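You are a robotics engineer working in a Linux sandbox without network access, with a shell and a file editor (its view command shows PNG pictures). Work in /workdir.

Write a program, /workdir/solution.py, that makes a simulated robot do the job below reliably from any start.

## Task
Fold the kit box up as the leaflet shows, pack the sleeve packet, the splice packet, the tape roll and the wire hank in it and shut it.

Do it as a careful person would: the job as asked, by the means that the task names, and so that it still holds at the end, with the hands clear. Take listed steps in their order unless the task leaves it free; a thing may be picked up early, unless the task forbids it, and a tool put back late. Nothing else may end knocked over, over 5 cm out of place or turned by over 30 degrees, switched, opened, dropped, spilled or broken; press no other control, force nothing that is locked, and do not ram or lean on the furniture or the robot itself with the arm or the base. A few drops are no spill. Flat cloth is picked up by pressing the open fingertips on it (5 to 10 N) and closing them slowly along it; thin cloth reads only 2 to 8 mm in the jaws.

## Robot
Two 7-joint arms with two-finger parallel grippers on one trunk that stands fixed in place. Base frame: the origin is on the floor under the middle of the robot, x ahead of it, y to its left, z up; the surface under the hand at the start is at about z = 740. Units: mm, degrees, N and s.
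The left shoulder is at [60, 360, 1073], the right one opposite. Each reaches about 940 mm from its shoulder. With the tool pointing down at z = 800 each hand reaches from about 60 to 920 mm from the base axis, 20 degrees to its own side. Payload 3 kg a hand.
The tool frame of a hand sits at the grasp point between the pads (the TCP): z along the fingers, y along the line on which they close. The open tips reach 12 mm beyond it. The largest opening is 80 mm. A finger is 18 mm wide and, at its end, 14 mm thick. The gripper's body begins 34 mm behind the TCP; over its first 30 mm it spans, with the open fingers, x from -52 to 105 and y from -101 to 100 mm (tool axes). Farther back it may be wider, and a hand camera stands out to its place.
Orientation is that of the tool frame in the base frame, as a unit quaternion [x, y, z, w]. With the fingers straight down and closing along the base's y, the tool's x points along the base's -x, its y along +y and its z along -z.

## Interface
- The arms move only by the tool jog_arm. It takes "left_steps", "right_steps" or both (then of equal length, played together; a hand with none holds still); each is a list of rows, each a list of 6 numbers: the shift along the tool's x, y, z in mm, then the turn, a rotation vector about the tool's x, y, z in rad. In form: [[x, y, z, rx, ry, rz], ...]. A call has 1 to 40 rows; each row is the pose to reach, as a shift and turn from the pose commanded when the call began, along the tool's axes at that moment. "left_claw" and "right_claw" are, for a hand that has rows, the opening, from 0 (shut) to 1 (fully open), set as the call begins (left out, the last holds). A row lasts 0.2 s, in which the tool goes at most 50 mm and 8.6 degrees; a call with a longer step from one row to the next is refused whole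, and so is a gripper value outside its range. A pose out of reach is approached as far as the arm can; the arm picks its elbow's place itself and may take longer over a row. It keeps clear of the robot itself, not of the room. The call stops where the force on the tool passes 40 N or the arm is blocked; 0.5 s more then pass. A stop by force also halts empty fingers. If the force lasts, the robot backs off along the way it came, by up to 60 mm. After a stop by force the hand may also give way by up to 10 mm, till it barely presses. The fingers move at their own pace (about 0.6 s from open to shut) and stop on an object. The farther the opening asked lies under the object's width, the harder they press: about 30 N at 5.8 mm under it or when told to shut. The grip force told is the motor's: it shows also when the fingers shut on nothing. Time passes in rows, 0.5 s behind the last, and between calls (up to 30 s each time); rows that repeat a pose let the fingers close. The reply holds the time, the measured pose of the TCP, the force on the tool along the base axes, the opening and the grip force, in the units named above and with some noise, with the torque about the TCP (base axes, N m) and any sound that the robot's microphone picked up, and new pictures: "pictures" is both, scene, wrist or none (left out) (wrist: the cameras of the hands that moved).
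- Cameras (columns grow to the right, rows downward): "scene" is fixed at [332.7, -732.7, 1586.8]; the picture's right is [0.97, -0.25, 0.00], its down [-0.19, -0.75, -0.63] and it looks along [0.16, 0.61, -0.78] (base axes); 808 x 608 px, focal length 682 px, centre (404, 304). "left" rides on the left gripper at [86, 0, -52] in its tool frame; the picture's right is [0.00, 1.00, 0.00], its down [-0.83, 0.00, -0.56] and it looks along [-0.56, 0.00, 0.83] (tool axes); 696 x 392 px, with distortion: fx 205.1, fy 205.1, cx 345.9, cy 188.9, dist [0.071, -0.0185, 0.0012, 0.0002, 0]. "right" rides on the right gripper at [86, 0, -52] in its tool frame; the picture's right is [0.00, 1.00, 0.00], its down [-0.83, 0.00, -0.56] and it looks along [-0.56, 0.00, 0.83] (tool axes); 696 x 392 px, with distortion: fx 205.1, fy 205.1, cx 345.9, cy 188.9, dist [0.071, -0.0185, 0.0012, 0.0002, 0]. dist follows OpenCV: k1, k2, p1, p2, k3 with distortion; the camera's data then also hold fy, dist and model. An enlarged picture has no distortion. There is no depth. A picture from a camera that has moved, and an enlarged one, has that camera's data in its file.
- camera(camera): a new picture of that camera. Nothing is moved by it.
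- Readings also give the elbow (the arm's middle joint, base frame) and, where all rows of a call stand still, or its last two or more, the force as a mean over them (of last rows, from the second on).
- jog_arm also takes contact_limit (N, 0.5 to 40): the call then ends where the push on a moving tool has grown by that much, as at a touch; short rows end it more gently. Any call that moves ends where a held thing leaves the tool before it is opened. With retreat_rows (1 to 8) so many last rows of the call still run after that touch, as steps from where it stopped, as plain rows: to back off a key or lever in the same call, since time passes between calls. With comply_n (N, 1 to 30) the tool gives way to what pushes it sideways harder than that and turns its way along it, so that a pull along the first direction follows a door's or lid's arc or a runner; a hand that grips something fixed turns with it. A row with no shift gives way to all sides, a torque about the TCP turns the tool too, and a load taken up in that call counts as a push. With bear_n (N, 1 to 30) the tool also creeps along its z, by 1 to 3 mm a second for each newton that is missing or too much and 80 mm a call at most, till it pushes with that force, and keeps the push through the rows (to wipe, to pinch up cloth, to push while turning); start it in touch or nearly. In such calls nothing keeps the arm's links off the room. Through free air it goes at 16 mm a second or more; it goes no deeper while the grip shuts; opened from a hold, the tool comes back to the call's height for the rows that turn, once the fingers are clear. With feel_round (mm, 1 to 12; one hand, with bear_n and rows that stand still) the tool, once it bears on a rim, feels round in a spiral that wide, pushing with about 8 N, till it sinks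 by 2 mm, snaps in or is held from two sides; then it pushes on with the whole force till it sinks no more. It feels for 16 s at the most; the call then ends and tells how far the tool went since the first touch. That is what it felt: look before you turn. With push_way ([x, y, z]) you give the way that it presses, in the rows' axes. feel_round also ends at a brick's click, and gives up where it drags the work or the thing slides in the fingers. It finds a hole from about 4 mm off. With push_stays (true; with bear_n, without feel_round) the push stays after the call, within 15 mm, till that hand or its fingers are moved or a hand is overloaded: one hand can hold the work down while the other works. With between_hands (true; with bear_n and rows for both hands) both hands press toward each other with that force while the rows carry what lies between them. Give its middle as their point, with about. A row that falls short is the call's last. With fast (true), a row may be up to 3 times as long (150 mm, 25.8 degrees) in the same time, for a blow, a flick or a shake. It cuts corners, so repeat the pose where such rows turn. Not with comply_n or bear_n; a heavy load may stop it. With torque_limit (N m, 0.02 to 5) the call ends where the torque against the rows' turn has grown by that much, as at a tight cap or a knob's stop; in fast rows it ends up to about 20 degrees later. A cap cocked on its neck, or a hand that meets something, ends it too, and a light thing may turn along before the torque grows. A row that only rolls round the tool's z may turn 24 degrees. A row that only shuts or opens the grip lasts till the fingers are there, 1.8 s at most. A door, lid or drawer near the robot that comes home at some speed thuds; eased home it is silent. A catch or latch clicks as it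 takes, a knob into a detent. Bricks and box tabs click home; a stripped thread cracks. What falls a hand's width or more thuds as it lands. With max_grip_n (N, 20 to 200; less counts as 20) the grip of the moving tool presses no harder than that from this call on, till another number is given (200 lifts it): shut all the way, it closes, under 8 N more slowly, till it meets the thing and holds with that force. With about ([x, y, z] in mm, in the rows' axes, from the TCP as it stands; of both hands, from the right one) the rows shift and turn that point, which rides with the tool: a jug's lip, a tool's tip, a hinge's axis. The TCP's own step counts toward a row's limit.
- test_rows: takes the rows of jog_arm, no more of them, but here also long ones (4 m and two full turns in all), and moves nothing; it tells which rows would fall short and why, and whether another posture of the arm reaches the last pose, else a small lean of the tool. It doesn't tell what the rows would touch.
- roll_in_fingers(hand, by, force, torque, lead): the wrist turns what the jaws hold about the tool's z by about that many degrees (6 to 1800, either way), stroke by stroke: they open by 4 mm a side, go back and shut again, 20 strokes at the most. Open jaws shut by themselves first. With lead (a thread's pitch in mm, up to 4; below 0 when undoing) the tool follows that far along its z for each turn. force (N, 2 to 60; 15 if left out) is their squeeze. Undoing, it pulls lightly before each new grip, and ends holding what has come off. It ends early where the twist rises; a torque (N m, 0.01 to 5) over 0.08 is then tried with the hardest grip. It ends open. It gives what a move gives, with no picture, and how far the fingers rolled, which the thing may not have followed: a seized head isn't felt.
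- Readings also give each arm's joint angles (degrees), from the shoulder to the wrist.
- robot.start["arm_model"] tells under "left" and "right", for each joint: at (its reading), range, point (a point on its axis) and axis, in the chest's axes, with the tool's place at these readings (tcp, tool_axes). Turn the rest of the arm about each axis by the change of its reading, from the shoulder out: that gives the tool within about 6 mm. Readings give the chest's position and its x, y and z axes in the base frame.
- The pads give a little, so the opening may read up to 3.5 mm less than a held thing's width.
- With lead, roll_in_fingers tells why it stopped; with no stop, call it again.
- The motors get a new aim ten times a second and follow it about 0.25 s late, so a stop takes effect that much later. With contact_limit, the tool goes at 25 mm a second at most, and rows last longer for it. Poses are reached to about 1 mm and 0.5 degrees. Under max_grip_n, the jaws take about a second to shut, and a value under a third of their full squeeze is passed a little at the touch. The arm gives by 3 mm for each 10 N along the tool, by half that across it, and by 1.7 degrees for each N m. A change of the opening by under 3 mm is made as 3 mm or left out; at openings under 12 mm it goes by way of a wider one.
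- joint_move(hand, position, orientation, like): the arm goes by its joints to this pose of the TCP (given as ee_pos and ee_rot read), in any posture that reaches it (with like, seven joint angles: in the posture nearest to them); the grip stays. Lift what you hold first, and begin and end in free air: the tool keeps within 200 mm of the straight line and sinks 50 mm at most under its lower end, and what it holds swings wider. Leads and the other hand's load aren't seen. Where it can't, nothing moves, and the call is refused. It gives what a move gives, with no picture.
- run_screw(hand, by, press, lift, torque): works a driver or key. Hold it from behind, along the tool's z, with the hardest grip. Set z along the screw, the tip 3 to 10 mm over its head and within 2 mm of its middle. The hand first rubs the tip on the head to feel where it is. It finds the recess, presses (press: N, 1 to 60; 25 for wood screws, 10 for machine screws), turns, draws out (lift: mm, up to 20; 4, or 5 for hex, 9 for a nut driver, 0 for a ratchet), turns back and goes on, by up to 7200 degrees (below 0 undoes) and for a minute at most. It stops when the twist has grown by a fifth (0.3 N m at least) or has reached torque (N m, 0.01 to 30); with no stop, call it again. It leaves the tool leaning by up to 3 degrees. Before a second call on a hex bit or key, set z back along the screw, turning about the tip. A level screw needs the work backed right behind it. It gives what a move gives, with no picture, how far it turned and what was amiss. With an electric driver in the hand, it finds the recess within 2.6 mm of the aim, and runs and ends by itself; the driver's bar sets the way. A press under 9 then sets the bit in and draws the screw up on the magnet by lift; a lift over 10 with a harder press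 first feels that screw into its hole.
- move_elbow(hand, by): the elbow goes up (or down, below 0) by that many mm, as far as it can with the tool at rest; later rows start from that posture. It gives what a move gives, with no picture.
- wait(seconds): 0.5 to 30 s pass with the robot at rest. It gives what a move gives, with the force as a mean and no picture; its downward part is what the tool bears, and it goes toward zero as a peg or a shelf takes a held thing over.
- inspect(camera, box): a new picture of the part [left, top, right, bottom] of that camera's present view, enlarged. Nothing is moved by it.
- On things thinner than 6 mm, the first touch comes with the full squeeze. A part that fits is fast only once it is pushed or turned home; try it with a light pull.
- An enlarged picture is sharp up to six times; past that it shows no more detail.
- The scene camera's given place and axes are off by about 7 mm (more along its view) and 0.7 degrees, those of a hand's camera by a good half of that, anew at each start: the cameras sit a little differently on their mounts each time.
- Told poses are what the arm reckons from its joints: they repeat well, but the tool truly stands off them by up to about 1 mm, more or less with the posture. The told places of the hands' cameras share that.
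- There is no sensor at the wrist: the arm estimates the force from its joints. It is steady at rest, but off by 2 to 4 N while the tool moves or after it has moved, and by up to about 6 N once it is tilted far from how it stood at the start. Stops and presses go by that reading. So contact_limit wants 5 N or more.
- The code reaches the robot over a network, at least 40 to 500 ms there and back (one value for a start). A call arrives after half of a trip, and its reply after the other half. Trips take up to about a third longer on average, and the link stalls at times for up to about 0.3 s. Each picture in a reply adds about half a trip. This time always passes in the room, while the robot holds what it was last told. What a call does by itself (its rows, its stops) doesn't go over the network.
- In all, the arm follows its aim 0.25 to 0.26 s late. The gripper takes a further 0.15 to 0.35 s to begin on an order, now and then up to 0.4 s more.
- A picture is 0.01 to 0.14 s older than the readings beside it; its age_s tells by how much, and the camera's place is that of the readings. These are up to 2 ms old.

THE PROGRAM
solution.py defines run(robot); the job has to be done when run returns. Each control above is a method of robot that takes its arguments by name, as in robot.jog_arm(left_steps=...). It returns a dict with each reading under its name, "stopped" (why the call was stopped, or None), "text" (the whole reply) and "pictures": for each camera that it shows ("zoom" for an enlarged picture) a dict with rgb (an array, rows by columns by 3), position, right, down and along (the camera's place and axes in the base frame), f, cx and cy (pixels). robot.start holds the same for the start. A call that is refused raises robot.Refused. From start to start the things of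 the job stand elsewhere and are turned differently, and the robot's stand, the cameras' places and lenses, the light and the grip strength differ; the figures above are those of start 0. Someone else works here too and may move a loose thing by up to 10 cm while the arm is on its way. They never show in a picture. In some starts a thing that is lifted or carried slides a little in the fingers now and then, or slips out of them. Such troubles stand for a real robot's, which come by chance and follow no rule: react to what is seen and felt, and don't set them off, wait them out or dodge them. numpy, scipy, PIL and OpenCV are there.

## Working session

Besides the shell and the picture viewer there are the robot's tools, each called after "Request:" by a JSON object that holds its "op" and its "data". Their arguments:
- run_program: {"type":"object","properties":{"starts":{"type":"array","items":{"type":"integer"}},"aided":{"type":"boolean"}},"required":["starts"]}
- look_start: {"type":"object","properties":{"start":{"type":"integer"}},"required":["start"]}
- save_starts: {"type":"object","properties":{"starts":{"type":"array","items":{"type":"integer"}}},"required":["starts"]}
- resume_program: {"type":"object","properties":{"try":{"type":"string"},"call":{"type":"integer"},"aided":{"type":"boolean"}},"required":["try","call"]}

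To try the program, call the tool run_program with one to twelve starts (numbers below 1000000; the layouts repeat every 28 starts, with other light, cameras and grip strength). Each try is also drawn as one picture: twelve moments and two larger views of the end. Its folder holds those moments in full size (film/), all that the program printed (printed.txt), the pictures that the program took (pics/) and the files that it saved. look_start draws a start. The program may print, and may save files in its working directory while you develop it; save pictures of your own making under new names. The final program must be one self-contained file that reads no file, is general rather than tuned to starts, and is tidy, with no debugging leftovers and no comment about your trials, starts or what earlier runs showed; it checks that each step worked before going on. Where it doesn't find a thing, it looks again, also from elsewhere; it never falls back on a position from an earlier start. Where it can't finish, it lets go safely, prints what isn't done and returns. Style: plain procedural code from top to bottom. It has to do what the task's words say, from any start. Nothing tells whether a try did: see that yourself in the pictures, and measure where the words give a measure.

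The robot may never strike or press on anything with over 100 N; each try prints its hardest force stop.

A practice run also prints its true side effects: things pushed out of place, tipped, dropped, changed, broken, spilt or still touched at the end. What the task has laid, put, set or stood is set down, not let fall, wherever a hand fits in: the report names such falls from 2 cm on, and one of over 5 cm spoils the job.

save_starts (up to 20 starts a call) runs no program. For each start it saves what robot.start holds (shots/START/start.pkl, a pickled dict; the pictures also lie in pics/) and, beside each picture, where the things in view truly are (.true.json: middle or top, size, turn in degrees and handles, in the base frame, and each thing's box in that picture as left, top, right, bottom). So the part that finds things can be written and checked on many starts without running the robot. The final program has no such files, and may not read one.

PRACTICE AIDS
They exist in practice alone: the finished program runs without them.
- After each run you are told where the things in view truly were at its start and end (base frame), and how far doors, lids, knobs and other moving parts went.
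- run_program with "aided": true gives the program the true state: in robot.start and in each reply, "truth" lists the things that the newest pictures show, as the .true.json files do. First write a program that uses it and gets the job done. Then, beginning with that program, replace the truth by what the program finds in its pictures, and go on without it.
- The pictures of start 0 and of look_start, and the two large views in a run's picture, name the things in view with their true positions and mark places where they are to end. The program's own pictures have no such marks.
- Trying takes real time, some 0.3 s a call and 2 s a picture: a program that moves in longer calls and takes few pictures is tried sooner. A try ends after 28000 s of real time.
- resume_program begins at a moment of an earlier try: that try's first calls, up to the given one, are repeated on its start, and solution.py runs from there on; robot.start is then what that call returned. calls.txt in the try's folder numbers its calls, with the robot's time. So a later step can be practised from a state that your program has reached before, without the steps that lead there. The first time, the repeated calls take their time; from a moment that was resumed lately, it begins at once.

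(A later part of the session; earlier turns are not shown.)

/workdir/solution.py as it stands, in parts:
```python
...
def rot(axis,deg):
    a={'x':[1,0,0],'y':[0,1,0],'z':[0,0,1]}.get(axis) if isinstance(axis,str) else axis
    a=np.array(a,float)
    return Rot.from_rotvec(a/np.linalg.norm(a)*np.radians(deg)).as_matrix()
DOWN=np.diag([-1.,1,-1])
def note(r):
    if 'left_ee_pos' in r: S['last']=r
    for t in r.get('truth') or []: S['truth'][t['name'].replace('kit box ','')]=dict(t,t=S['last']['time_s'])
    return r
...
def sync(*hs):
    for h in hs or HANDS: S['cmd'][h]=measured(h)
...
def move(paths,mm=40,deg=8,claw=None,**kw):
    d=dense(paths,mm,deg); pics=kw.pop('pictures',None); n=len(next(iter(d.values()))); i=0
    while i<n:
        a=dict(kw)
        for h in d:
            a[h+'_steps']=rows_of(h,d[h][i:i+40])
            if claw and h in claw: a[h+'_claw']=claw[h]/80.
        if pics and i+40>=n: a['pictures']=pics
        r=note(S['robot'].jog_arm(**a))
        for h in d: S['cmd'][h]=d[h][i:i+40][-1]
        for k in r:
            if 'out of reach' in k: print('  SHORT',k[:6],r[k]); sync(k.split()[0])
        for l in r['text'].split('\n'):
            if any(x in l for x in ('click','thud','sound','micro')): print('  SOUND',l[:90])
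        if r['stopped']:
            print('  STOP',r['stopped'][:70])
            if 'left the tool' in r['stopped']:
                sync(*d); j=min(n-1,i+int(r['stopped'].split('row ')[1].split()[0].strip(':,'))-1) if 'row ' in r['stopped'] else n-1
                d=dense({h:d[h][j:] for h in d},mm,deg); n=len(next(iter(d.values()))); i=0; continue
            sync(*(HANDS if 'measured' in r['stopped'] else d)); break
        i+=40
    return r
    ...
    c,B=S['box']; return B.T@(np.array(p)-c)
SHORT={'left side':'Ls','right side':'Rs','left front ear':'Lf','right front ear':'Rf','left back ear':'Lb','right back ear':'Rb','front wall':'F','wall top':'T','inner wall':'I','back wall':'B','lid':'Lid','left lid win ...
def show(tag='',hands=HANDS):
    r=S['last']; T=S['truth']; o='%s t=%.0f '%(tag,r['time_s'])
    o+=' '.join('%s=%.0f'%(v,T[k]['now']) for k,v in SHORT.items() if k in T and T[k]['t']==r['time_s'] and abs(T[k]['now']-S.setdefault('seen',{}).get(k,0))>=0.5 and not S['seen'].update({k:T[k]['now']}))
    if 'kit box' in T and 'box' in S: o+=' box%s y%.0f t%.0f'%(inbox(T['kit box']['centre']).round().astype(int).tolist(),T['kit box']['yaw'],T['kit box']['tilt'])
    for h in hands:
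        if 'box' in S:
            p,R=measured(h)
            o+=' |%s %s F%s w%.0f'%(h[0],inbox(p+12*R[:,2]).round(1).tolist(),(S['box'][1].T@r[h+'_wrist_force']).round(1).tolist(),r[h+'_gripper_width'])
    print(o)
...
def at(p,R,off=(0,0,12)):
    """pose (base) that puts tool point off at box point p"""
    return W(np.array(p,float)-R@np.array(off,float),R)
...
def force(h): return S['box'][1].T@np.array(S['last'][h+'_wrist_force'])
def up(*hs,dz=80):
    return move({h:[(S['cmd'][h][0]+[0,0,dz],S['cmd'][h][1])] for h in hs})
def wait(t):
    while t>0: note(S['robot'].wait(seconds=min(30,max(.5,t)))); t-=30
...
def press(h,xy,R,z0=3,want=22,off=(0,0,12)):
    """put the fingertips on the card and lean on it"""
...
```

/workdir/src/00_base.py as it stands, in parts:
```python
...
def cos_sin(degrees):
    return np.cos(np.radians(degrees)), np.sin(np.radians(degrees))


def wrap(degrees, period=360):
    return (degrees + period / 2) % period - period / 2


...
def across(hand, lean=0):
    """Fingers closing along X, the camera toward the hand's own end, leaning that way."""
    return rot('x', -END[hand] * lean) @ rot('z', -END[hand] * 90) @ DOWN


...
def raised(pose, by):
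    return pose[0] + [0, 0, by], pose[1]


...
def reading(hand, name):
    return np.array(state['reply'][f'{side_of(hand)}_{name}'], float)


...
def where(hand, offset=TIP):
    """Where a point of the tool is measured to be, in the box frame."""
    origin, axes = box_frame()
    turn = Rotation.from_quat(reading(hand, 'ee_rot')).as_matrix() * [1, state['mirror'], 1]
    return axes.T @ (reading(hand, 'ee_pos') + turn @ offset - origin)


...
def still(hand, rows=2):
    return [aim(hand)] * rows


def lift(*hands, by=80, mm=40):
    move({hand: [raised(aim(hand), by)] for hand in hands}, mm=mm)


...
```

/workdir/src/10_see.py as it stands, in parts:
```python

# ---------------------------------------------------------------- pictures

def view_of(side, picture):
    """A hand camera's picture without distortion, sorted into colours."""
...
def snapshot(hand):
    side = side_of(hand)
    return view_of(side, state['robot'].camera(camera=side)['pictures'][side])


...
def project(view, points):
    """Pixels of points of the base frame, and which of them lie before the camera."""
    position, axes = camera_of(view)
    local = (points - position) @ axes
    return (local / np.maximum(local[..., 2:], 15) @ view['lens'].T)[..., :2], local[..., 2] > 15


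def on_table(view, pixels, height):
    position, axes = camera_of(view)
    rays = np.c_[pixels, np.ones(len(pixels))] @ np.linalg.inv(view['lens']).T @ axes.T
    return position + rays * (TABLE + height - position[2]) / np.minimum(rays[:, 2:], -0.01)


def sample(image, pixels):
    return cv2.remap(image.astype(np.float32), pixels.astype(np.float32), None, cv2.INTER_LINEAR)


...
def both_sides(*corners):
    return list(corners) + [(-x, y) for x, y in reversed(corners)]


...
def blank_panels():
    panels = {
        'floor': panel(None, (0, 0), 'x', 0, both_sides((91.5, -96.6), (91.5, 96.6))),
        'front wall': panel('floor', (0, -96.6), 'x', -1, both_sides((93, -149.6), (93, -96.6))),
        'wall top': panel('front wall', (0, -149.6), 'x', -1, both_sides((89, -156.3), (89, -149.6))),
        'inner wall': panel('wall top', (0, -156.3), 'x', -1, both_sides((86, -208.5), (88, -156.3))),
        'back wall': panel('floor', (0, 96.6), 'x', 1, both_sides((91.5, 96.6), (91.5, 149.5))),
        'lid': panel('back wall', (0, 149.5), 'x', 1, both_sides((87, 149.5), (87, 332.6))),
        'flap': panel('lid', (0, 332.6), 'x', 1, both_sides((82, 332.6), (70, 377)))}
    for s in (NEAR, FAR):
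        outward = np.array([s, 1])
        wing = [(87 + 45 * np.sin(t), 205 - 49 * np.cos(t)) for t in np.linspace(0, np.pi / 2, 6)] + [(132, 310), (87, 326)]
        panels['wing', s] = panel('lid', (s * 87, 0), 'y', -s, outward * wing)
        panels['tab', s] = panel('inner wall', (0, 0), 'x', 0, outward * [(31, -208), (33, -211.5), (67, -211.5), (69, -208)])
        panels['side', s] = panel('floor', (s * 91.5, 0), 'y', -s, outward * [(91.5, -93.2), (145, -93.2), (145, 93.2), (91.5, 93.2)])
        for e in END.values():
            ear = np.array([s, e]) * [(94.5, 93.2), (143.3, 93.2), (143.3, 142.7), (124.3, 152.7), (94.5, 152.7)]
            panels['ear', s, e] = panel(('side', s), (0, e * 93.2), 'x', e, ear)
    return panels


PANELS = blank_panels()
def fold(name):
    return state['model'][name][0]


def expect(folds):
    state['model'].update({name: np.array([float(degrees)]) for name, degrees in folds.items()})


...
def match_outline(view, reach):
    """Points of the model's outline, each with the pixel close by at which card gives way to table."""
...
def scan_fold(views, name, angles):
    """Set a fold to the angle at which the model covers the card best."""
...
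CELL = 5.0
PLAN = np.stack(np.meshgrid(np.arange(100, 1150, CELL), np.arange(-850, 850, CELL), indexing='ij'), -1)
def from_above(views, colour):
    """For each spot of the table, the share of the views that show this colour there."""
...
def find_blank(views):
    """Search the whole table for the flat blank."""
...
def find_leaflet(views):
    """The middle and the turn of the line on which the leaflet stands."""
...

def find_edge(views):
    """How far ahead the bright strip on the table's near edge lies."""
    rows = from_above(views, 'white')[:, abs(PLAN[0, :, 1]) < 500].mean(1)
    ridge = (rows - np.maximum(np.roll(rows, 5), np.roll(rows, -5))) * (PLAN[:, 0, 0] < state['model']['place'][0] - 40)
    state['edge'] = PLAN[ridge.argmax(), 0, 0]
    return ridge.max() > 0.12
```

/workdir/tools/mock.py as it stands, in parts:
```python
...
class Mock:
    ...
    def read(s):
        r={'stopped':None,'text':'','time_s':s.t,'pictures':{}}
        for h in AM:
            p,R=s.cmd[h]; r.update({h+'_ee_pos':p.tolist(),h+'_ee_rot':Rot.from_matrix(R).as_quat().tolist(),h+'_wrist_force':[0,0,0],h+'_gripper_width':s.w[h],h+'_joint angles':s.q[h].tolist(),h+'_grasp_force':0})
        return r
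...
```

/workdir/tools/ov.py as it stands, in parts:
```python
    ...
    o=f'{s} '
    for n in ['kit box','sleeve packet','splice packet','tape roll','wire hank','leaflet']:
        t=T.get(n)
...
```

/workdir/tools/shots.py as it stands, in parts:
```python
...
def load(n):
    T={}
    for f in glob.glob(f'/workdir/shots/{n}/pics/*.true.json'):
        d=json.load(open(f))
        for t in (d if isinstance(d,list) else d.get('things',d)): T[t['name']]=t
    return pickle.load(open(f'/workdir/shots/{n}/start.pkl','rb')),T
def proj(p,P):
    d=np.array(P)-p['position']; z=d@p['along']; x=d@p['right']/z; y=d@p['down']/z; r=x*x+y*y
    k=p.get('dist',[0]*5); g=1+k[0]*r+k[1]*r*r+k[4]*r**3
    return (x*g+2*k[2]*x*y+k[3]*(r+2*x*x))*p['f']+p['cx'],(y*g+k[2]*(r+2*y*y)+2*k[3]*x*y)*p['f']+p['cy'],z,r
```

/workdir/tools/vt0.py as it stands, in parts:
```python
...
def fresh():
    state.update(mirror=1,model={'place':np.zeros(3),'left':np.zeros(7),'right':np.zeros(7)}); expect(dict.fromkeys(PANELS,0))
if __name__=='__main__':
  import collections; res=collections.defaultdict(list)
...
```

```bash
cd /workdir
python - <<'E'
s=open('src/10_see.py').read()
s=s.replace("wing = [(87 + 45 * np.sin(t), 205 - 49 * np.cos(t)) for t in np.linspace(0, np.pi / 2, 6)] + [(132, 310), (87, 326)]","wing = [(87, 156), (104, 162), (117, 177), (127, 195), (132, 207), (132, 307.5), (87, 326)]")
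s=s.replace("[(94.5, 93.2), (143.3, 93.2), (143.3, 142.7), (124.3, 152.7), (94.5, 152.7)]","[(94.5, 93.2), (143.2, 93.2), (143.2, 134), (128, 153.2), (94.5, 153.2)]")
s=s.replace("both_sides((86, -208.5), (88, -156.3))","both_sides((86.5, -208.5), (89.4, -156.3))").replace("both_sides((89, -156.3), (89, -149.6))","both_sides((90, -156.3), (90, -149.6))")
a=s.index('def find_edge(')
s=s[:a]+'''def find_edge(views):
    """Where the bright strip on the table's near edge lies, and where it ends."""
    white = from_above(views, 'white')
    ridge = (white - np.maximum(np.roll(white, 5, 0), np.roll(white, -5, 0))) * (PLAN[..., 0] < state['model']['place'][0] - 40)
    scores = ridge[:, abs(PLAN[0, :, 1]) < 500].mean(1)
    best = scores.argmax()
    if scores[best] < 0.12:
        return False
    ys = PLAN[0, ridge[max(best - 2, 0):best + 3].max(0) > 0.1, 1]
    state.update(edge=PLAN[best, 0, 0], ends=(ys.min(), ys.max()))
    return True


def find_bin(views):
    """For each spot of the table, how far off the nearest large blue thing is."""
    blue = cv2.morphologyEx((from_above(views, 'blue') > 0.5).astype(np.uint8), cv2.MORPH_OPEN, np.ones((17, 17)))
    state['bin'] = np.minimum(cv2.distanceTransform(1 - blue, cv2.DIST_L2, 5), 200) * CELL


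# ---------------------------------------------------------------- the things to pack

def solid(length, width, low, high, rounded=False):
    if rounded:
        turns = np.radians(np.arange(7.5, 360, 15))
        plan = np.c_[np.sign(np.cos(turns)) * (length - width) + width * np.cos(turns), width * np.sin(turns)] / 2
    else:
        plan = np.array(both_sides((length, -width), (length, width))) / 2
    return np.array([(x, y, z) for x, y in plan for z in (low, high)])


# In the order of packing. Each lies lengthwise along X at its spot, which leaves the fingers room.
THINGS = {
    'tape roll': dict(colour='red', length=54, width=54, spot=(49, 14), shape=solid(54, 54, 0, 19, True)),
    'splice packet': dict(colour='blue', length=70, width=48, spot=(-42, 14), shape=solid(70, 48, 0, 21)),
    'sleeve packet': dict(colour='yellow', length=100, width=40, spot=(10, -37), shape=solid(100, 40, 0, 20)),
    'wire hank': dict(colour='wire', length=108, width=40, spot=(10, 67),
                      shape=np.r_[solid(108, 34, 3, 17, True), solid(22, 40, 2, 19)])}
BEARINGS = np.array(cos_sin(np.arange(0, 360, 15)))


def patches(view, colour):
    """The outlines of the patches of one colour that lie on the table or on the card."""
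    if colour == 'wire':
        mask = view['table'] & (view['vivid'] > np.percentile(view['vivid'][view['table']], 40) + 0.38) if view['table'].any() else view['table']
        mask = mask | view['white'] & (cv2.dilate(mask.astype(np.uint8), np.ones((41, 41))) > 0)
    else:
        mask = view[colour]
    count, labels, stats, _ = cv2.connectedComponentsWithStats(cv2.dilate(mask.astype(np.uint8), np.ones((4, 4))))
    for label in range(1, count):
        if stats[label, cv2.CC_STAT_AREA] < 120:
            continue
        patch = labels == label
        around = (cv2.dilate(patch.astype(np.uint8), np.ones((9, 9))) > 0) & ~patch
        banded = colour != 'wire' or 0.04 < view['white'][patch].mean() < 0.6
        if banded and (view['table'] | view['card'])[around].mean() > 0.5:
            yield cv2.convexHull(np.argwhere(patch & mask)[:, ::-1].astype(np.float32))[:, 0]


def sightings(view, name):
    """Each place (x, y, turn) where the thing's shape fits a patch of its colour, after the misfit in mm."""
    thing = THINGS[name]
    for outline in patches(view, thing['colour']):
        (x, y), (length, width), yaw = cv2.minAreaRect(on_table(view, outline, 12)[:, :2].astype(np.float32))
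        if not (state['edge'] - 20 < x < state['edge'] + 650 and abs(y) < 800 and 0.6 < max(length, width) / thing['length'] < 2):
            continue

        def misfit(place):
            pixels = project(view, thing['shape'] @ rot('z', place[2]).T + [place[0], place[1], TABLE + ground(place)])[0]
            return (pixels @ BEARINGS).max(0) - (outline @ BEARINGS).max(0)

        fit = min((least_squares(misfit, [x, y, start], max_nfev=20) for start in (yaw, yaw + 90)), key=lambda f: f.cost)
        distance = np.linalg.norm(view['position'] - [x, y, TABLE])
        error = np.sqrt(np.mean(fit.fun ** 2)) * distance / view['lens'][0, 0]
        if error < 3 + distance / 200:
            yield error + distance / 150, fit.x


def find_thing(views, name):
    found = [sighting for view in views for sighting in sightings(view, name)]
    if found:
        state['things'][name] = min(found, key=lambda sighting: sighting[0])[1]
    return bool(found)


def local(points, place):
    """Points of the base frame as seen from a place (x, y, turn) on the table."""
    return (points - [place[0], place[1], TABLE]) @ rot('z', place[2])


def ground(place):
    """The height of what a thing at this place lies on: the table or the card."""
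    x, y, _ = local(np.array([place[0], place[1], TABLE]), state['model']['place'])
    return 3 if abs(x) < 92 and -97 < y * state['mirror'] < 333 else 0
'''
open('src/10_see.py','w').write(s)
E
cat > src/20_look.py <<'E'


# ---------------------------------------------------------------- looking

def posed(x, y, height, yaw=0):
    """A pose of the base frame with the fingertips that high over the table."""
    return np.array([x, y, TABLE + height + 12]), rot('z', yaw) @ DOWN


def overview(turn):
    """Pictures of the whole table, from other places at each turn."""
    views = []
    for x, y, height, yaw in ((375 + 50 * turn, 270 - 30 * turn, 350), (560 - 40 * turn, 460, 320, 80))[::1]:
        move({'left': [posed(x, y, height, -yaw)] * 2, 'right': [posed(x, -y, height, yaw)] * 2}, jaws={'left': 80, 'right': 80})
        views += [snapshot(side) for side in SIDES]
    return views


def survey():
    """Find the blank, the table's edge, the leaflet, the bin and the things."""
    for turn in range(3):
        views = overview(turn)
        if find_blank(views) and find_edge(views) and find_leaflet(views):
            find_bin(views)
            for name in THINGS:
                find_thing(views, name)
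            if len(state['things']) == len(THINGS) or turn == 2:
                return
    raise RuntimeError('the blank, the table or the leaflet was not found')


def over_box(hand, y, height):
    return [at((0, y, height), across(hand))] * 2


def look(free=(), scans=(), spots=((FRONT, -130, 170), (BACK, 190, 170))):
    """Measure where the box lies and how far the named folds stand; scans give ranges to search."""
    loose = {name: 15 for name in (*free, *scans)}
    for higher in (0, 50, 100):
        move({hand: over_box(hand, y, height + higher) for hand, y, height in spots}, jaws={spot[0]: 80 for spot in spots})
        views = [snapshot(spot[0]) for spot in spots]
        for reaches in ((30, 16, 8), (8, 4, 3)):
            for name in scans:
                scan_fold(views, name, scans[name])
            agree = fit_box(views, {'place': (20, 20, 5), **loose}, reaches)
        if agree > 25 * len(views):
            return views
    raise RuntimeError('the box does not look as it should')


def calibrate():
    """Learn how the hands' cameras sit on their mounts, from the flat blank seen with the hands turned."""
    views = []
    for x, apart, height, yaw in ((-50, 150, 110, -40), (-20, 140, 210, 0), (0, 130, 130, 85)):
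        move({hand: [at((x, 70 + e * apart, height), rot('z', -e * yaw) @ DOWN)] * 3 for hand, e in END.items()}, jaws={FRONT: 80, BACK: 80})
        views += [snapshot(hand) for hand in END]
    mount = (4, 4, 4, 0.4, 0.4, 0.4, 0.2)
    fit_box(views, {'place': (20, 20, 5), 'left': mount, 'right': mount}, (16, 8, 4, 3))
    if min(len(match_outline(view, 1)) for view in views) < 40:
        raise RuntimeError('the pictures of the blank do not agree')


# ---------------------------------------------------------------- picking and placing

def hand_points(opening):
    """Corners of the fingers, the gripper's body, its camera and the wrist, in the tool frame."""
    blocks = [((-9, 9), (opening / 2, opening / 2 + FINGER), (0, 12)), ((-9, 9), (-opening / 2, -opening / 2 - FINGER), (0, 12)),
              ((-25, 25), (-101, -50, 0, 50, 101), (-34, -105)), ((70, 108), (-15, 15), (-37, -75)),
              ((-52,), (-15, 15), (-42, -80)), ((-40, 40), (-88, 45), (-110, -145)), ((-65, 65), (-65, 65), (-170, -290))]
    return np.array([(x, y, z) for xs, ys, zs in blocks for x in xs for y in ys for z in zs], float)


def is_free(points, name):
    """Whether these points keep off the leaflet, the bin, the box and the other things."""
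    x, y, z = local(points, state['leaflet']).T
    hits = (abs(y) < 225) & (z < 280) & (x > 0.7 * z - 15)
    hits |= (sample(state['bin'], ((points[:, :2] - PLAN[0, 0]) / CELL).clip(0, np.array(PLAN.shape[:2]) - 1)[None, :, ::-1])[0] < 15) & (z < 150)
    if fold('front wall') > 45:
        x, y, z = local(points, state['model']['place']).T
        hits |= (abs(x) < 100) & (y * state['mirror'] > -105) & (y * state['mirror'] < 365) & (z < 58)
    for other, place in state['things'].items():
        x, y, z = local(points, place).T
        hits |= (other != name) & (abs(x) < THINGS[other]['length'] / 2 + 5) & (abs(y) < THINGS[other]['width'] / 2 + 5) & (z < 26)
    return not hits.any()


def can_reach(side, pose):
    out = pose[0] - 210 * pose[1][:, 2] - [60, 360 if side == 'left' else -360, 1073]
    flat = out - pose[1][:, 2] * (out @ pose[1][:, 2])
    twist = np.degrees(np.arctan2(out[1], out[0]) - np.arctan2(-pose[1][0, 1], pose[1][1, 1]))
    return 215 < np.linalg.norm(out - 88 * flat / np.linalg.norm(flat)) < 703 and -155 < twist < 105


def backed_off(pose, by):
    return pose[0] - by * pose[1][:, 2], pose[1]


def grasp_at(name, place, half, skew, nod, roll, shift):
    """The pose and the opening for one way to take a thing."""
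    thing = THINGS[name]
    opening = min(80, (thing['width'] + 18 * abs(cos_sin(skew)[1])) / cos_sin(skew)[0] + 20)
    height = max(9, 2 + (opening / 2 + FINGER) * abs(cos_sin(roll)[1]) + 9 * abs(cos_sin(nod)[1]))
    turn = rot('z', place[2] + half + skew) @ rot('y', nod) @ rot('x', roll) @ DOWN
    point = rot('z', place[2]) @ [shift, 0, 0] + [place[0], place[1], TABLE + ground(place) + height]
    return (point - turn @ TIP, turn), opening


def choose_grasp(name, side, place, plain_only=False):
    """The plainest way to take a thing that the arm reaches and for which there is room."""
    thing = THINGS[name]
    is_round = thing['length'] == thing['width']
    ways = [(half, skew, nod, roll, shift)
            for half in (np.arange(0, 360, 20) - place[2] if is_round else (0, 180))
            for skew in ((0,) if is_round else (0, -12, 12, -25, 25, -38, 38))
            for nod in (0, -10, 10, -20, 20, -30, 30) for roll in (0, -10, 10)
            for shift in ((0, -25, 25) if thing['colour'] == 'yellow' else (0,))]
    ways.sort(key=lambda way: np.abs(way[1:]) @ [1, 0.8, 2, 0.5] + abs(wrap(place[2] + way[0])) / 30)
    for way in ways:
        if plain_only and any(way[1:]):
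            break
        pose, opening = grasp_at(name, place, *way)
        points = np.vstack([hand_points(opening) @ pose[1].T + backed_off(pose, by)[0] for by in (0, 75)])
        if can_reach(side, pose) and points[:, 2].min() > TABLE + 1 and is_free(points, name):
            return way
    return None


def travel(side, pose, height, **options):
    """Go to a pose at this height, passing in front of the leaflet."""
    lane = state['leaflet'][0] - 210 * abs(cos_sin(state['leaflet'][2])[1]) - 90
    stops = [(np.array([min(p[0], lane), p[1], TABLE + height + 12]), turn) for p, turn in (aim(side), pose)]
    beside = pose[0][1] - state['leaflet'][1], aim(side)[0][1] - state['leaflet'][1]
    if min(beside) > 340 or max(beside) < -340:
        stops = [(np.array([p[0], p[1], TABLE + height + 12]), turn) for p, turn in (aim(side), pose)]
    yaws = [np.degrees(np.arctan2(-turn[0, 1], turn[1, 1])) for _, turn in stops]
    halfway = (stops[0][0] + stops[1][0]) / 2, rot('z', np.mean(yaws)) @ DOWN
    move({side: [stops[0], halfway, stops[1], pose, pose]}, **options)


def stand_by(side):
    travel(side, posed(420, 400 if side == 'left' else -400, 250), 250, jaws={side: 80})


def pick(name):
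    """Take a thing up after a close look. Gives the hand, and whether it holds the thing squarely."""
    misses = 0
    for _ in range(8):
        if name not in state['things']:
            if misses > 2:
                break
            find_thing(overview(misses), name)
            misses += 1
            continue
        place = state['things'][name]
        side = 'left' if place[1] > state['model']['place'][1] else 'right'
        way = choose_grasp(name, side, place)
        if way is None:
            raise RuntimeError(f'there is no room to take the {name}')
        over = backed_off(grasp_at(name, place, *way)[0], 75)
        if np.linalg.norm(over[0] - aim(side)[0]) > 60:
            travel(side, over, 130, jaws={side: 80})
        else:
            move({side: [over] * 2}, jaws={side: 80})
        if not find_thing([snapshot(side)], name):
            del state['things'][name]
            continue
        seen = state['things'][name]
        seen[2] = place[2] + wrap(seen[2] - place[2], 180) * (THINGS[name]['length'] != THINGS[name]['width'])
        if np.abs(seen - place).max() > 6:
            continue
        pose, opening = grasp_at(name, seen, *way)
        move({side: [backed_off(pose, 28)]}, mm=15, jaws={side: opening})
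        if not move({side: [pose]}, mm=5, contact_limit=10):
            move({side: still(side, 1)}, jaws={side: 0}, max_grip_n=20)
            if holds(side, name):
                state['load'] = side
                lift(side, by=30, mm=10)
                return side, not any(way[2:4])
        move({side: still(side) + [backed_off(pose, 75)]}, mm=20, jaws={side: opening})
    raise RuntimeError(f'the {name} was not found or not gripped')


def holds(side, name):
    return -9 < reading(side, 'gripper_width') - THINGS[name]['width'] < 5


def set_down(side, name, pose):
    """Lower a held thing until it stands, and let go. Tells whether it came down as far as it should."""
    if not holds(side, name):
        state['load'] = None
        raise RuntimeError(f'the {name} has slipped out of the jaws')
    move({side: [raised(pose, -1)]}, mm=5, contact_limit=7)
    return aim(side)[0][2] < pose[0][2] + 8


def release(side):
    move({side: still(side, 3) + [raised(aim(side), 70)]}, mm=14, jaws={side: min(80, reading(side, 'gripper_width') + 8)})
    state['load'] = None


def in_the_way(points, target):
    """Whether any of the points lies where the blank passes or the fingers work."""
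    start = state['model']['place']
    for share in np.linspace(0.1, 1, 7):
        x, y, _ = (local(points, start + share * (target - start)) * [1, state['mirror'], 1]).T
        if ((abs(x) < 145) & (y > -212) & (y < 377)).any():
            return True
    return bool(((abs(x) < 185) & (abs(y) < 110) | (abs(x) < 155) & (y > -235) & (y < 400) | (abs(x) < 40) & (y > -325) & (y < 500)).any())


def put_aside(side, name, target):
    """Set the held thing down at the nearest free spot that is easy to reach."""
    sign = 1 if side == 'left' else -1
    spots = [np.array([x, sign * y, 0.0]) for x in np.arange(75, 420, 20) + state['edge'] for y in range(200, 640, 20)
             if state['ends'][0] + 90 < sign * y < state['ends'][1] - 90 and 340 < x < 780]
    for spot in sorted(spots, key=lambda spot: np.linalg.norm(spot[:2] - aim(side)[0][:2])):
        room = np.array([(x, y, 10) for x in np.linspace(-70, 70, 8) for y in np.linspace(-50, 50, 6)]) + [spot[0], spot[1], TABLE]
        if not in_the_way(room, target) and is_free(room, name) and choose_grasp(name, side, spot, True):
            pose = posed(spot[0], spot[1], 9)
            travel(side, raised(pose, 30), 85 if fold('front wall') > 45 else 45, mm=30)
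            set_down(side, name, pose)
            release(side)
            state['things'][name] = spot
            return
    raise RuntimeError(f'there is no free spot for the {name}')


# ---------------------------------------------------------------- trying again and letting go

def let_go():
    """Set down what is carried, open the jaws and take the hands up."""
    state['reply'] = state['robot'].wait(seconds=0.5)
    if state['load'] and reading(state['load'], 'gripper_width') > 8:
        place, turn = aim(state['load'])
        move({state['load']: [(np.array([place[0], place[1], TABLE + 20]), turn)]}, mm=5, contact_limit=7)
    state['load'] = None
    for side in SIDES:
        by = np.clip(TABLE + 150 - aim(side)[0][2], 30, 110)
        move({side: still(side, 4) + [backed_off(aim(side), by)]}, mm=15, jaws={side: min(80, reading(side, 'gripper_width') + 20)})
    sync(*SIDES)


def attempt(action, *arguments):
    """Do an action; if it goes wrong, free the hands so that the next look can tell what is left to do."""
    try:
        action(*arguments)
        return True
    except (RuntimeError, state['robot'].Refused):
        let_go()
        return False


# ---------------------------------------------------------------- laying the blank out

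def work_place():
    """Where the blank lies square, on the table and with room for the hands before the leaflet."""
    y = -80 * state['mirror']
    lx, ly, turn = state['leaflet']
    foot = min(lx - np.tan(np.radians(turn)) * np.clip(y + dy * state['mirror'] - ly, -210, 210) for dy in (-90, 110))
    nearest, farthest = state['edge'] + 140, foot - 195
    return np.array([min(max(530, nearest + 15), max(farthest - 15, (nearest + farthest) / 2)), y, 0.0])


def shift_thing(name, target):
    side, _ = pick(name)
    put_aside(side, name, target)
    stand_by(side)


def drag(target):
    """Slide the blank along under the fingertips of both hands."""
    spots = {FRONT: -70, BACK: 250}
    move({hand: [at((0, y, z), DOWN) for z in (200, 40)] for hand, y in spots.items()}, jaws={FRONT: 60, BACK: 60})
    for hand, y in spots.items():
        press(hand, 0, y, DOWN, 10)
    depth = {hand: aim(hand)[0][2] - TABLE - 12 for hand in spots}
    start, paths = state['model']['place'], {hand: [] for hand in spots}
    for share in np.linspace(0.2, 1, 5):
        state['model']['place'] = start + share * (target - start)
        for hand, y in spots.items():
            paths[hand].append(at((0, y, depth[hand]), DOWN))
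    move(paths, mm=10, deg=3)
    lift(FRONT, BACK, by=20, mm=5)


def lay_out():
    survey()
    target = work_place()
    for _ in range(12):
        for name, place in list(state['things'].items()):
            if in_the_way(THINGS[name]['shape'] @ rot('z', place[2]).T + [place[0], place[1], TABLE], target):
                attempt(shift_thing, name, target)
                break
        else:
            if (abs(state['model']['place'] - target) > (8, 20, 2.5)).any():
                attempt(drag, target)
            elif attempt(calibrate):
                return
        move({side: [posed(target[0] - 60, target[1] + 80 * state['mirror'] + dy, 300)] * 2
              for side, dy in zip(SIDES, (230, -230))}, jaws={'left': 80, 'right': 80})
        views = [snapshot(side) for side in SIDES]
        if not find_blank(views):
            survey()
        for name in THINGS:
            find_thing(views, name)
    raise RuntimeError('the blank could not be laid square and clear')
E
sed -i "s/((375 + 50 \* turn, 270 - 30 \* turn, 350), (560 - 40 \* turn, 460, 320, 80))\[::1\]/((375 + 50 * turn, 270 - 30 * turn, 350, 0), (560 - 40 * turn, 460, 320, 80))/" src/20_look.py
cat > src/90_run.py <<'E'


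def run(robot):
    state.update(robot=robot, reply=robot.start, aim={}, mirror=1, things={}, load=None,
                 model={'place': np.zeros(3), 'left': np.zeros(7), 'right': np.zeros(7)})
    expect(dict.fromkeys(PANELS, 0))
    sync(*SIDES)
    steps = [(lay_out, 'laying the blank out'), (raise_sides, 'raising the side walls'), (turn_ears_in, 'turning the ears in'),
             (lock_front, 'locking the front wall'), (shape_lid, 'folding the back wall, the wings and the flap'),
             (pack, 'packing the things'), (shut_lid, 'shutting the lid')]
    for index, (step, _) in enumerate(steps):
        try:
            step()
        except (RuntimeError, robot.Refused) as trouble:
            print(f"Stopped, as {trouble}. Not done: {', '.join(what for _, what in steps[index:])}.")
            attempt(let_go)
            return
    print('The kit box is folded, packed and shut.')
E
cat > dev/hook.py <<'E'

# ================= development hooks (not part of the final program)
import pickle as _pk, traceback as _tb, time as _tm
_D=dict(calls=0,truth={},n=0,log=[],seen={},t=0,depth=0)
_NAMES={'Ls':'left side','Rs':'right side','Lf':'left front ear','Rf':'right front ear','Lb':'left back ear','Rb':'right back ear','F':'front wall','T':'wall top','I':'inner wall','B':'back wall','L':'lid','Lw':'left lid wing','Rw':'right lid wing','Fl':'lid flap'}
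def log(*a):
    with open('log.txt','a') as f: print('%3d %4.0f'%(_D['calls'],_D['t']),*a,file=f)
def truth_line():
    T=_D['truth']; o=[]
    for k,v in _NAMES.items():
        t=T.get('kit box '+v)
        if t and abs(t['now']-_D['seen'].get(k,0))>=1: _D['seen'][k]=t['now']; o.append('%s=%.0f'%(k,t['now']))
    t=T.get('kit box')
    if t and 'model' in state:
        d=np.array([*t['centre'][:2],wrap(t['yaw'],180)])-state['model']['place']
        o.append('d[%.0f %.0f %.0f]'%tuple(d)+(' tilt%.0f'%t['tilt'] if t.get('tilt',0)>1 else ''))
    return ' '.join(o)
def hand_line(*hs):
    return ' '.join('|%s %s F%s w%.1f'%(h[0],where(h).round(1).tolist(),force(h).round().astype(int).tolist(),reading(h,'gripper_width')) for h in hs).replace(', ',' ')
class _Spy:
    def __init__(s,r): s.r=r; s.start=r.start; s.Refused=r.Refused
    def __getattr__(s,name):
        def call(**k):
            _D['calls']+=1; r=getattr(s.r,name)(**k); _D['t']=r.get('time_s',_D['t'])
            for t in r.get('truth') or []: _D['truth'][t['name']]=t
            if r.get('stopped'): log('  STOP',r['stopped'][:110])
            for key in r:
                if 'out of reach' in key: log('  SHORT',key[:5],r[key])
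            for l in r['text'].split('\n'):
                if l.startswith('heard'): log('  SOUND',l[:80])
            if name=='camera':
                _D['n']+=1; p=dict(r['pictures'][k['camera']]); p['rgb']=cv2.imencode('.png',p['rgb'][...,::-1])[1]
                _pk.dump(dict(side=k['camera'],picture=p,truth=r.get('truth'),state={a:b for a,b in state.items() if a not in('robot','reply','bin')}),open('v%04d.pkl'%_D['calls'],'wb'))
            elif 'left_ee_pos' in r and 'model' in state:
                old=state.get('reply'); state['reply']=r
                with open('trace.txt','a') as f: print(_D['calls'],'%.0f'%_D['t'],[x.name for x in _tb.extract_stack() if x.name not in('call','move','wrapped','lift','wait')][-1],truth_trace(),hand_line(FRONT,BACK),file=f)
                state['reply']=old
            return r
        return call
def truth_trace():
    keep=_D['seen']; _D['seen']=_D.setdefault('seen2',{}); o=truth_line(); _D['seen']=keep; return o
def _short(a): return str(np.round(a).astype(int).tolist()).replace(',','') if isinstance(a,np.ndarray) else str(a) if isinstance(a,(str,int)) else '%.1f'%a if isinstance(a,float) else ''
def _wrap(name,after=None,ckpt=False):
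    f=globals().get(name)
    if not f: return
    def wrapped(*a,**k):
        if ckpt: _ckpt(name)
        try: r=f(*a,**k)
        except Exception as e:
            if not getattr(e,'told',0): log('  FAIL',name,*map(_short,a),repr(e)[:140],truth_line(),hand_line(FRONT,BACK)); e.told=1
            raise
        log(name,*map(_short,a),after(r,*a,**k) if after else '',truth_line()); return r
    globals()[name]=wrapped
def _ckpt(name):
    s={a:b for a,b in state.items() if a not in('robot','reply')}
    _pk.dump(s,open('c%04d_%s.pkl'%(_D['calls'],name),'wb'))
def _thing(r,views,name):
    t=_D['truth'].get(name); p=state['things'].get(name)
    return 'MISS' if not r else _short(p)+(' err'+_short(np.array([*(t['centre'][:2]-p[:2]),wrap(t['yaw']-p[2],180)*(name!='tape roll')])) if t else '')
def _look(r,free=(),scans=(),**k): return ' '.join('%s:%.0f'%(n if isinstance(n,str) else n[0]+''.join('%+d'%i for i in n[1:]),fold(n)) for n in (*free,*scans))+' n%d'%_D.get('agree',0)
_fit=fit_box
def fit_box(*a,**k): _D['agree']=_fit(*a,**k); return _D['agree']
_STEPS=['lay_out','raise_sides','turn_ears_in','lock_front','shape_lid','pack','shut_lid']
_wrap('find_thing',_thing); _wrap('look',_look); _wrap('choose_grasp',lambda r,*a:str(r and np.round(r).tolist()))
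_wrap('survey',lambda r:'%s edge %s ends %s leaf %s'%(_short(state['model']['place']),state['edge'],_short(np.array(state['ends'])),_short(np.array(state['leaflet']))))
_wrap('calibrate',lambda r:'%s %s %s n%d'%(*[state['model'][k].round(1).tolist() for k in('place','left','right')],_D['agree']))
for _n in 'drag pick put_aside let_go lever lift_side bend_side twist_ear lift_front roll_front snap_tabs raise_back twist_wing fold_flap bend_wing pack_thing prop_lid crease_lid tuck move_tray'.split(): _wrap(_n)
for _n in _STEPS: _wrap(_n,ckpt=True)
_run=run
def run(robot):
    robot=_Spy(robot)
    for t in robot.start.get('truth') or []: _D['truth'][t['name']]=t
    todo=_STEPS[_STEPS.index(_FROM):_STEPS.index(_TO)+1]
    for n in _STEPS:
        if n not in todo: globals()[n]=lambda:None
    if not _STATE: return _run(robot)
    import base64,zlib
    state.update(_pk.loads(zlib.decompress(base64.b64decode(_STATE))),robot=robot); _D['calls']=_CALL
    state['reply']=robot.wait(seconds=.5)
    if _CODE: return exec(_CODE)
    for n in todo: globals()[n]()
E
cat > tools/build.py <<'E'
"""build.py final | build.py dev [TO] | build.py resume RUN CKPT [TO] [code]"""
import sys,glob,base64,zlib,os
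src=''.join(open(f).read() for f in sorted(glob.glob('/workdir/src/*.py'))); a=sys.argv[1:]
if a[0]!='final':
    fr,to,st,call,code='lay_out','shut_lid','',0,''
    if a[0]=='resume':
        d=glob.glob('/workdir/runs/%s*'%a[1])[0]; f=sorted(glob.glob(d+'/c[0-9]*_%s.pkl'%a[2]))[0]; call=int(os.path.basename(f)[1:5]); fr=a[2]
        st=base64.b64encode(zlib.compress(open(f,'rb').read())).decode(); print('resume',os.path.basename(d),call); a=a[2:]
        if len(a)>2: code=a[2]
    if len(a)>1: to=a[1]
    src+='\n_FROM,_TO,_STATE,_CALL,_CODE=%r\n'%((fr,to,st,call,code),)+open('/workdir/dev/hook.py').read()
open('/workdir/solution.py','w').write(src); compile(src,'s','exec')
E
python tools/build.py dev lay_out
cat > /tmp/t.py <<'E'
exec(open('/workdir/tools/vt0.py').read().split("if __name__")[0])
for n in range(28):
    s,T=load(n); fresh(); V=[view_of(h,s['pictures'][h]) for h in SIDES]; state.update(edge=300,things={}); state['model']['place']=np.array([*T['kit box']['centre'][:2],T['kit box']['yaw']]); t0=time.time(); o=''
    for k in THINGS:
        if find_thing(V,k):
            p=state['things'][k]; t=T.get(k,dict(centre=[0,0],yaw=0)); o+=' %s'%np.round([*(p[:2]-t['centre'][:2]),wrap(p[2]-t['yaw'],180)*(k!='tape roll')]).astype(int).tolist()
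        else:
            vis=[proj(s['pictures'][h],T[k]['centre']) for h in SIDES] if k in T else []
            o+=' MISS' if any(30<u<666 and 30<v<230 and r<3 for u,v,z,r in vis) else ' -'
    print(n,o.replace(',',''),'%.1f'%(time.time()-t0),end=' ; ')
E
python /tmp/t.py
```

```text
0  - - - - 0.0 ; 1  [-2 1 0] - [0 -10 0] [-3 1 0] 0.1 ; 2  - [-5 2 0] - [-1 -3 -1] 0.0 ; 3  [8 0 0] [9 -17 0] [4 -6 0] - 0.1 ; 4  [4 3 0] [-3 1 2] [-2 6 0] [2 -1 -2] 0.1 ; 5  [-11 2 0] [3 1 3] [-2 2 1] [-14 1 1] 0.1 ; 6  [0 1 0] [4 -2 1] [1 0 4] [-2 2 -2] 0.1 ; 7  [-3 -5 0] - [0 0 1] [6 -6 -4] 0.1 ; 8  [-4 1 0] [-6 6 1] [4 -1 -1] - 0.1 ; 9  [-2 2 0] [-9 7 1] [-1 0 1] [-1 3 2] 0.1 ; 10  [-5 7 0] - [-1 -11 -1] [-2 6 0] 0.1 ; 11  [1 -4 0] [-3 -1 -1] [-2 0 0] MISS 0.1 ; 12  [-2 -4 0] - MISS - 0.1 ; 13  - - - - 0.0 ; 14  [3 -1 0] [-1 -2 1] [-2 0 -1] [1 -3 -1] 0.1 ; 15  [1 1 0] [-4 -2 0] - - 0.1 ; 16  [3 1 0] [2 -3 -1] - - 0.1 ; 17  [-3 -1 0] [6 -6 1] [4 -7 0] - 0.1 ; 18  [-2 -4 0] [1 -8 1] [-6 -3 0] - 0.0 ; 19  [0 3 0] [-8 0 0] [-8 -2 0] [2 3 -5] 0.1 ; 20  [11 -4 0] [6 4 2] [1 0 1] [5 -6 3] 0.1 ; 21  [-4 -13 0] [-4 -4 -1] [-4 -2 3] MISS 0.1 ; 22  [-1 0 0] [4 -2 0] [9 -3 0] - 0.1 ; 23  [-2 -3 0] [5 -1 1] - [-1 -4 3] 0.1 ; 24  [-3 -2 0] [-7 2 1] [-10 1 1] [-3 -3 -1] 0.1 ; 25  [-3 -3 0] [-5 0 -1] MISS MISS 0.1 ; 26  [6 0 0] [12 -15 -4] MISS [3 0 2] 0.1 ; 27  [9 6 0] [-4 7 2] [0 8 -2] MISS 0.1 ; 
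```

```bash
cd /workdir && for r in 037 040 041; do echo "== $r"; sed -n '/^def run/,$p' runs/${r}_start10/solution.py | tail -n +3; cut -c1-170 runs/${r}_start10/printed.txt; done; diff <(sed -n '/^def stage4/,/^def run/p' runs/041_start10/solution.py) <(sed -n '/^def stage4/,$p' dev/st4.py) | head -30
```

```text
== 037
    stage4()
press 1 19 carry 5 7 0 8 6 push 3.5 d 1.7
60 t=324 Rf=87 Lb=90 Rb=87 F=40 T=22 I=13 Lw=1 Rw=1 box[1, 0, 1] y3 t0 |r [-0.0, -189.2, 77.5] F[0.9, -3.2, 1.1] w50
under t=328 Rf=87 Lb=90 Rb=87 F=14 T=6 Lw=1 Rw=1 box[1, 0, 2] y3 t0 |r [-0.1, -238.6, 14.2] F[0.4, -0.1, -0.5] w50
90 t=333 Lf=89 Rf=88 Lb=90 Rb=87 F=80 T=14 I=5 B=1 Lw=1 box[1, 0, 3] y3 t1 |r [-0.3, -136.1, 83.9] F[1.0, -3.2, 0.0] w50
over t=336 Lf=111 Rf=106 Lb=90 Rb=87 F=92 T=61 I=11 Lw=1 box[1, 0, 1] y3 t0 |r [-0.3, -86.9, 64.4] F[1.2, -3.6, 2.1] w50
slid t=338 Lf=111 Rf=107 Lb=90 Rb=87 F=92 T=60 I=19 Lw=1 box[1, 0, 1] y3 t0 |r [0.3, -77.0, 60.9] F[0.7, -5.7, 6.5] w50
in50 t=339 Lf=105 Rf=105 Lb=90 Rb=87 F=90 T=65 I=23 Lw=1 box[1, 0, 1] y3 t0 |r [0.5, -76.1, 56.7] F[1.3, 0.7, 6.7] w46
in46 t=341 Ls=87 Lf=105 Rf=106 Lb=90 Rb=87 F=90 T=72 I=25 box[1, 0, 1] y3 t0 |r [0.2, -76.2, 52.8] F[-0.4, 0.9, 9.7] w44
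in40 t=342 Ls=90 Lf=94 Rf=93 Lb=90 Rb=87 F=90 T=87 I=27 box[1, 0, 1] y3 t0 |r [-0.3, -78.2, 42.4] F[-0.7, -0.4, 4.7] w41
in28 t=344 Ls=90 Lf=92 Rf=92 Lb=90 Rb=87 F=90 T=98 I=35 box[1, 0, 1] y3 t0 |r [-0.3, -80.2, 30.5] F[3.1, -0.3, 5.3] w36
in20 t=345 Ls=90 Lf=91 Rf=91 Lb=90 Rb=87 F=90 T=98 I=53 box[1, 0, 1] y3 t0 |r [-0.0, -84.6, 23.5] F[1.5, 0.4, 7.4] w27
in16 t=347 Ls=90 Lf=90 Rf=90 Lb=90 Rb=87 F=90 T=97 I=62 box[1, 0, 1] y3 t0 |r [0.5, -87.2, 21.6] F[-1.1, 2.2, 13.4] w22
pinch t=348 Lf=90 Rf=90 Lb=90 Rb=87 F=89 T=95 I=66 Lw=1 box[1, 0, 1] y3 t0 |r [0.6, -88.0, 21.9] F[-2.4, 7.5, 14.4] w21
['stopped', 'text', 'time_s', 'chest position', 'chest axes', 'truth', 'pictures']
4 t=355 Ls=84 Lf=88 Rf=87 Lb=90 Rb=87 F=51 T=55 I=38 box[1, 0, 2] y3 t0 |l [0.2, 175.1, 76.9] F[-0.8, 0.8, -0.3] w80 |r [-0.3, -94.1, 89.5] F[0.1, -0.9, -2.0] w30
== 040
    test()
open t=350 Ls=90 Lf=90 Lb=90 Rb=87 F=89 T=97 I=62 Lw=1 box[0, 0, 2] y3 t0 |r [-0.6, -89.7, 16.6] F[-0.9, 4.0, 6.8] w32
shut t=351 Lf=90 Lb=90 Rb=87 F=90 T=72 I=108 Lw=1 Rw=1 box[1, 1, 1] y3 t0 |r [0.6, -94.2, 16.2] F[0.4, -11.0, 7.3] w11
rolled t=354 Lf=90 Lb=90 Rb=87 F=90 T=71 I=109 B=-4 Lid=3 Lw=1 Rw=1 box[1, 1, 3] y3 t1 |r [0.6, -92.7, 15.7] F[2.6, 3.5, 9.4] w9
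4 t=359 Ls=88 Rs=88 Lf=90 Lb=90 Rb=87 F=90 T=70 I=109 B=-1 Lid=1 box[0, 1, 2] y3 t0 |l [-0.6, 176.5, 76.9] F[0.5, 0.3, 0.7] w80 |r [-0.2, -94.8, 79.9] F[-0.0, -0.9, -0.2]
== 041
    test()
pull t=358 Lf=90 Lb=90 Rb=87 F=90 T=78 I=102 B=-1 Lid=1 Lw=1 Rw=1 box[0, -4, 2] y3 t0 |r [-1.6, -106.5, 12.1] F[0.0, 13.4, 1.8] w26
  SOUND heard: click, click
down t=359 Lf=90 Lb=90 Rb=87 F=90 T=81 I=100 B=-1 Lid=1 Lw=1 Rw=1 box[0, -4, 2] y3 t0 |r [-1.1, -106.1, 11.6] F[-6.3, 11.7, 17.7] w26
out t=362 Lf=90 Lb=90 Rb=87 F=90 T=81 I=98 Lw=1 Rw=1 box[0, -4, 2] y3 t0 |r [-1.1, -97.6, 68.9] F[-0.4, -1.7, -3.3] w24
press 1 22 top t=368 Lf=90 Lb=90 Rb=87 F=90 T=82 I=98 Lw=1 Rw=1 box[0, -4, 2] y3 t0 |r [-0.9, -101.7, 56.6] F[-10.2, -2.0, 30.3] w0
time_s: 368.4
left_ee_pos: [556.1, 118.6, 756.8]
left_ee_rot: [0.684, 0.719, -0.084, 0.089]
left_wrist_force: [1.4, -5.3, 15.9]
left_torque: [-0.39, 0.3, 0.17]
left_gripper_width: 80.0
left_grasp_forc
4 t=370 Lf=90 Lb=90 Rb=87 F=90 T=82 I=98 Lw=1 Rw=1 box[0, -5, 2] y3 t0 |l [-2.2, 174.4, 76.6] F[-0.5, 0.9, -0.4] w80 |r [-0.7, -103.8, 124.1] F[1.6, -1.2, -0.8] w0
22,29d21
< def test():
<     Rl=lambda a:rot('x',a)@DOWN; lead=(0,12,12)
<     move({F:[at((0,-88.4-10,16),Rl(-3),lead)]*3},claw={F:24},mm=4); show('pull',[F])
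<     move({F:[at((0,-88.4-10,9),Rl(-3),lead)]*2},mm=2); show('down',[F])
<     move({F:[at((0,-82,16),DOWN,lead),at((0,-82,75),DOWN,lead)]},mm=10); show('out',[F])
<     move({F:hold(F,4)},claw={F:0}); press(F,(0,-100),DOWN,z0=56,want=22); show('top',[F]); print(S['last']['text'][:200])
<     up(F,K); sync(); show('4'); snap('r',cam='right')
< def run(robot):
```

```bash
cd /workdir && for r in 039 040; do echo "== $r"; sed -n '/^def test/,/^def run/p' runs/${r}_start10/solution.py; done; cut -c1-150 runs/039_start10/printed.txt | sed 's/L[fb]=[0-9]* //g; s/R[fb]=[0-9]* //g; s/[LR]w=[0-9]* //g'
```

```text
== 039
def test():
    p=tip(F); y=p[1]+11; lead=(0,20,12)
    move({F:[at((0,y,23),DOWN,lead)]*3},claw={F:40},mm=4,max_grip_n=200); show('open',[F])
    for i in range(1,12):
        move({F:[at((0,y-3*i,23+.15*i),DOWN,lead)]},mm=2); show('push%d'%i,[F])
        if force(F)[1]>33: break
    print([k for k in S['last'] if k[:4] not in ('left','righ','ches')])
    move({F:[at((0,y+6,24),DOWN,lead),at((0,y+6,90),DOWN,lead)]},mm=10); up(K); sync(); show('4'); snap('r',cam='right')
def run(robot):
== 040
def test():
    Rl=lambda a:rot('x',a)@DOWN
    for k in range(4):
        w=S['last'][F+'_gripper_width']; y=-98.1+w; lead=lambda w:(0,w/2,12); w2=w+10
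        move({F:[at((0,y,16),Rl(-8),lead(w2))]*3},claw={F:w2},mm=4,deg=4,max_grip_n=200); show('open',[F])
        move({F:[at((0,y,16),Rl(-8),lead(w+5))]*4},claw={F:0}); show('shut',[F])
        move({F:[at((0,-93,16),Rl(3))]*2},deg=1,mm=1); show('rolled',[F])
        if S['last'][F+'_gripper_width']<11: break
    p,R=S['cmd'][F]
    move({F:hold(F,4)+[(p+[0,0,70],R)]},claw={F:30},mm=15); up(K); sync(); show('4'); snap('r',cam='right')
def run(robot):
open t=350 F=89 T=97 I=63 box[0, 0, 2] y3 t0 |r [-0.8, -95.9, 17.4] F[0.4, 5.8, 0.2] w40
push1 t=351 F=89 T=97 I=63 box[1, -2, 2] y3 t0 |r [-1.0, -97.3, 17.1] F[0.7, 8.1, -1.0] w41
push2 t=352 F=89 T=96 I=64 box[1, -3, 2] y2 t0 |r [-0.9, -99.2, 17.3] F[1.0, 11.2, -1.1] w41
push3 t=353 F=89 T=96 I=64 B=-1 Lid=1 box[0, -4, 2] y2 t0 |r [-1.1, -101.0, 17.4] F[1.4, 14.4, -2.3] w42
push4 t=354 F=89 T=95 I=65 B=-1 Lid=1 box[0, -5, 2] y2 t0 |r [-1.7, -102.2, 17.6] F[1.3, 16.3, -2.3] w42
push5 t=355 F=89 T=94 I=66 B=-1 Lid=1 box[0, -7, 2] y2 t0 |r [-1.8, -104.1, 18.0] F[0.2, 19.3, -4.6] w42
push6 t=357 F=89 T=93 I=69 B=-1 Lid=1 box[1, -9, 3] y2 t0 |r [-1.5, -106.3, 18.4] F[0.6, 19.6, -3.9] w42
push7 t=358 F=89 T=84 I=82 B=-2 Lid=2 box[0, -10, 3] y2 t0 |r [-1.7, -110.4, 18.6] F[-1.3, 18.5, -2.2] w42
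push8 t=359 F=89 T=78 I=91 B=-2 Lid=2 box[0, -11, 3] y2 t0 |r [-1.6, -113.4, 19.0] F[-0.3, 19.4, -1.4] w42
push9 t=360 F=89 T=73 I=99 B=-2 Lid=2 box[0, -11, 3] y2 t0 |r [-1.6, -116.7, 18.8] F[0.3, 20.0, -1.0] w42
push10 t=361 F=90 T=70 I=107 B=-2 Lid=2 box[0, -12, 3] y2 t0 |r [-1.6, -120.2, 18.7] F[0.8, 17.1, -0.9] w42
push11 t=362 F=90 T=70 I=110 B=-2 Lid=2 box[0, -13, 3] y2 t0 |r [-1.4, -123.1, 18.2] F[0.3, 19.1, -2.4] w42
['stopped', 'text', 'time_s', 'truth', 'pictures']
4 t=366 Ls=90 Rs=89 F=90 T=79 I=100 B=-1 Lid=1 box[0, -10, 2] y3 t0 |l [-1.2, 176.5, 76.8] F[-0.0, 1.4, 1.2] w80 |r [-0.7, -91.8, 84
```

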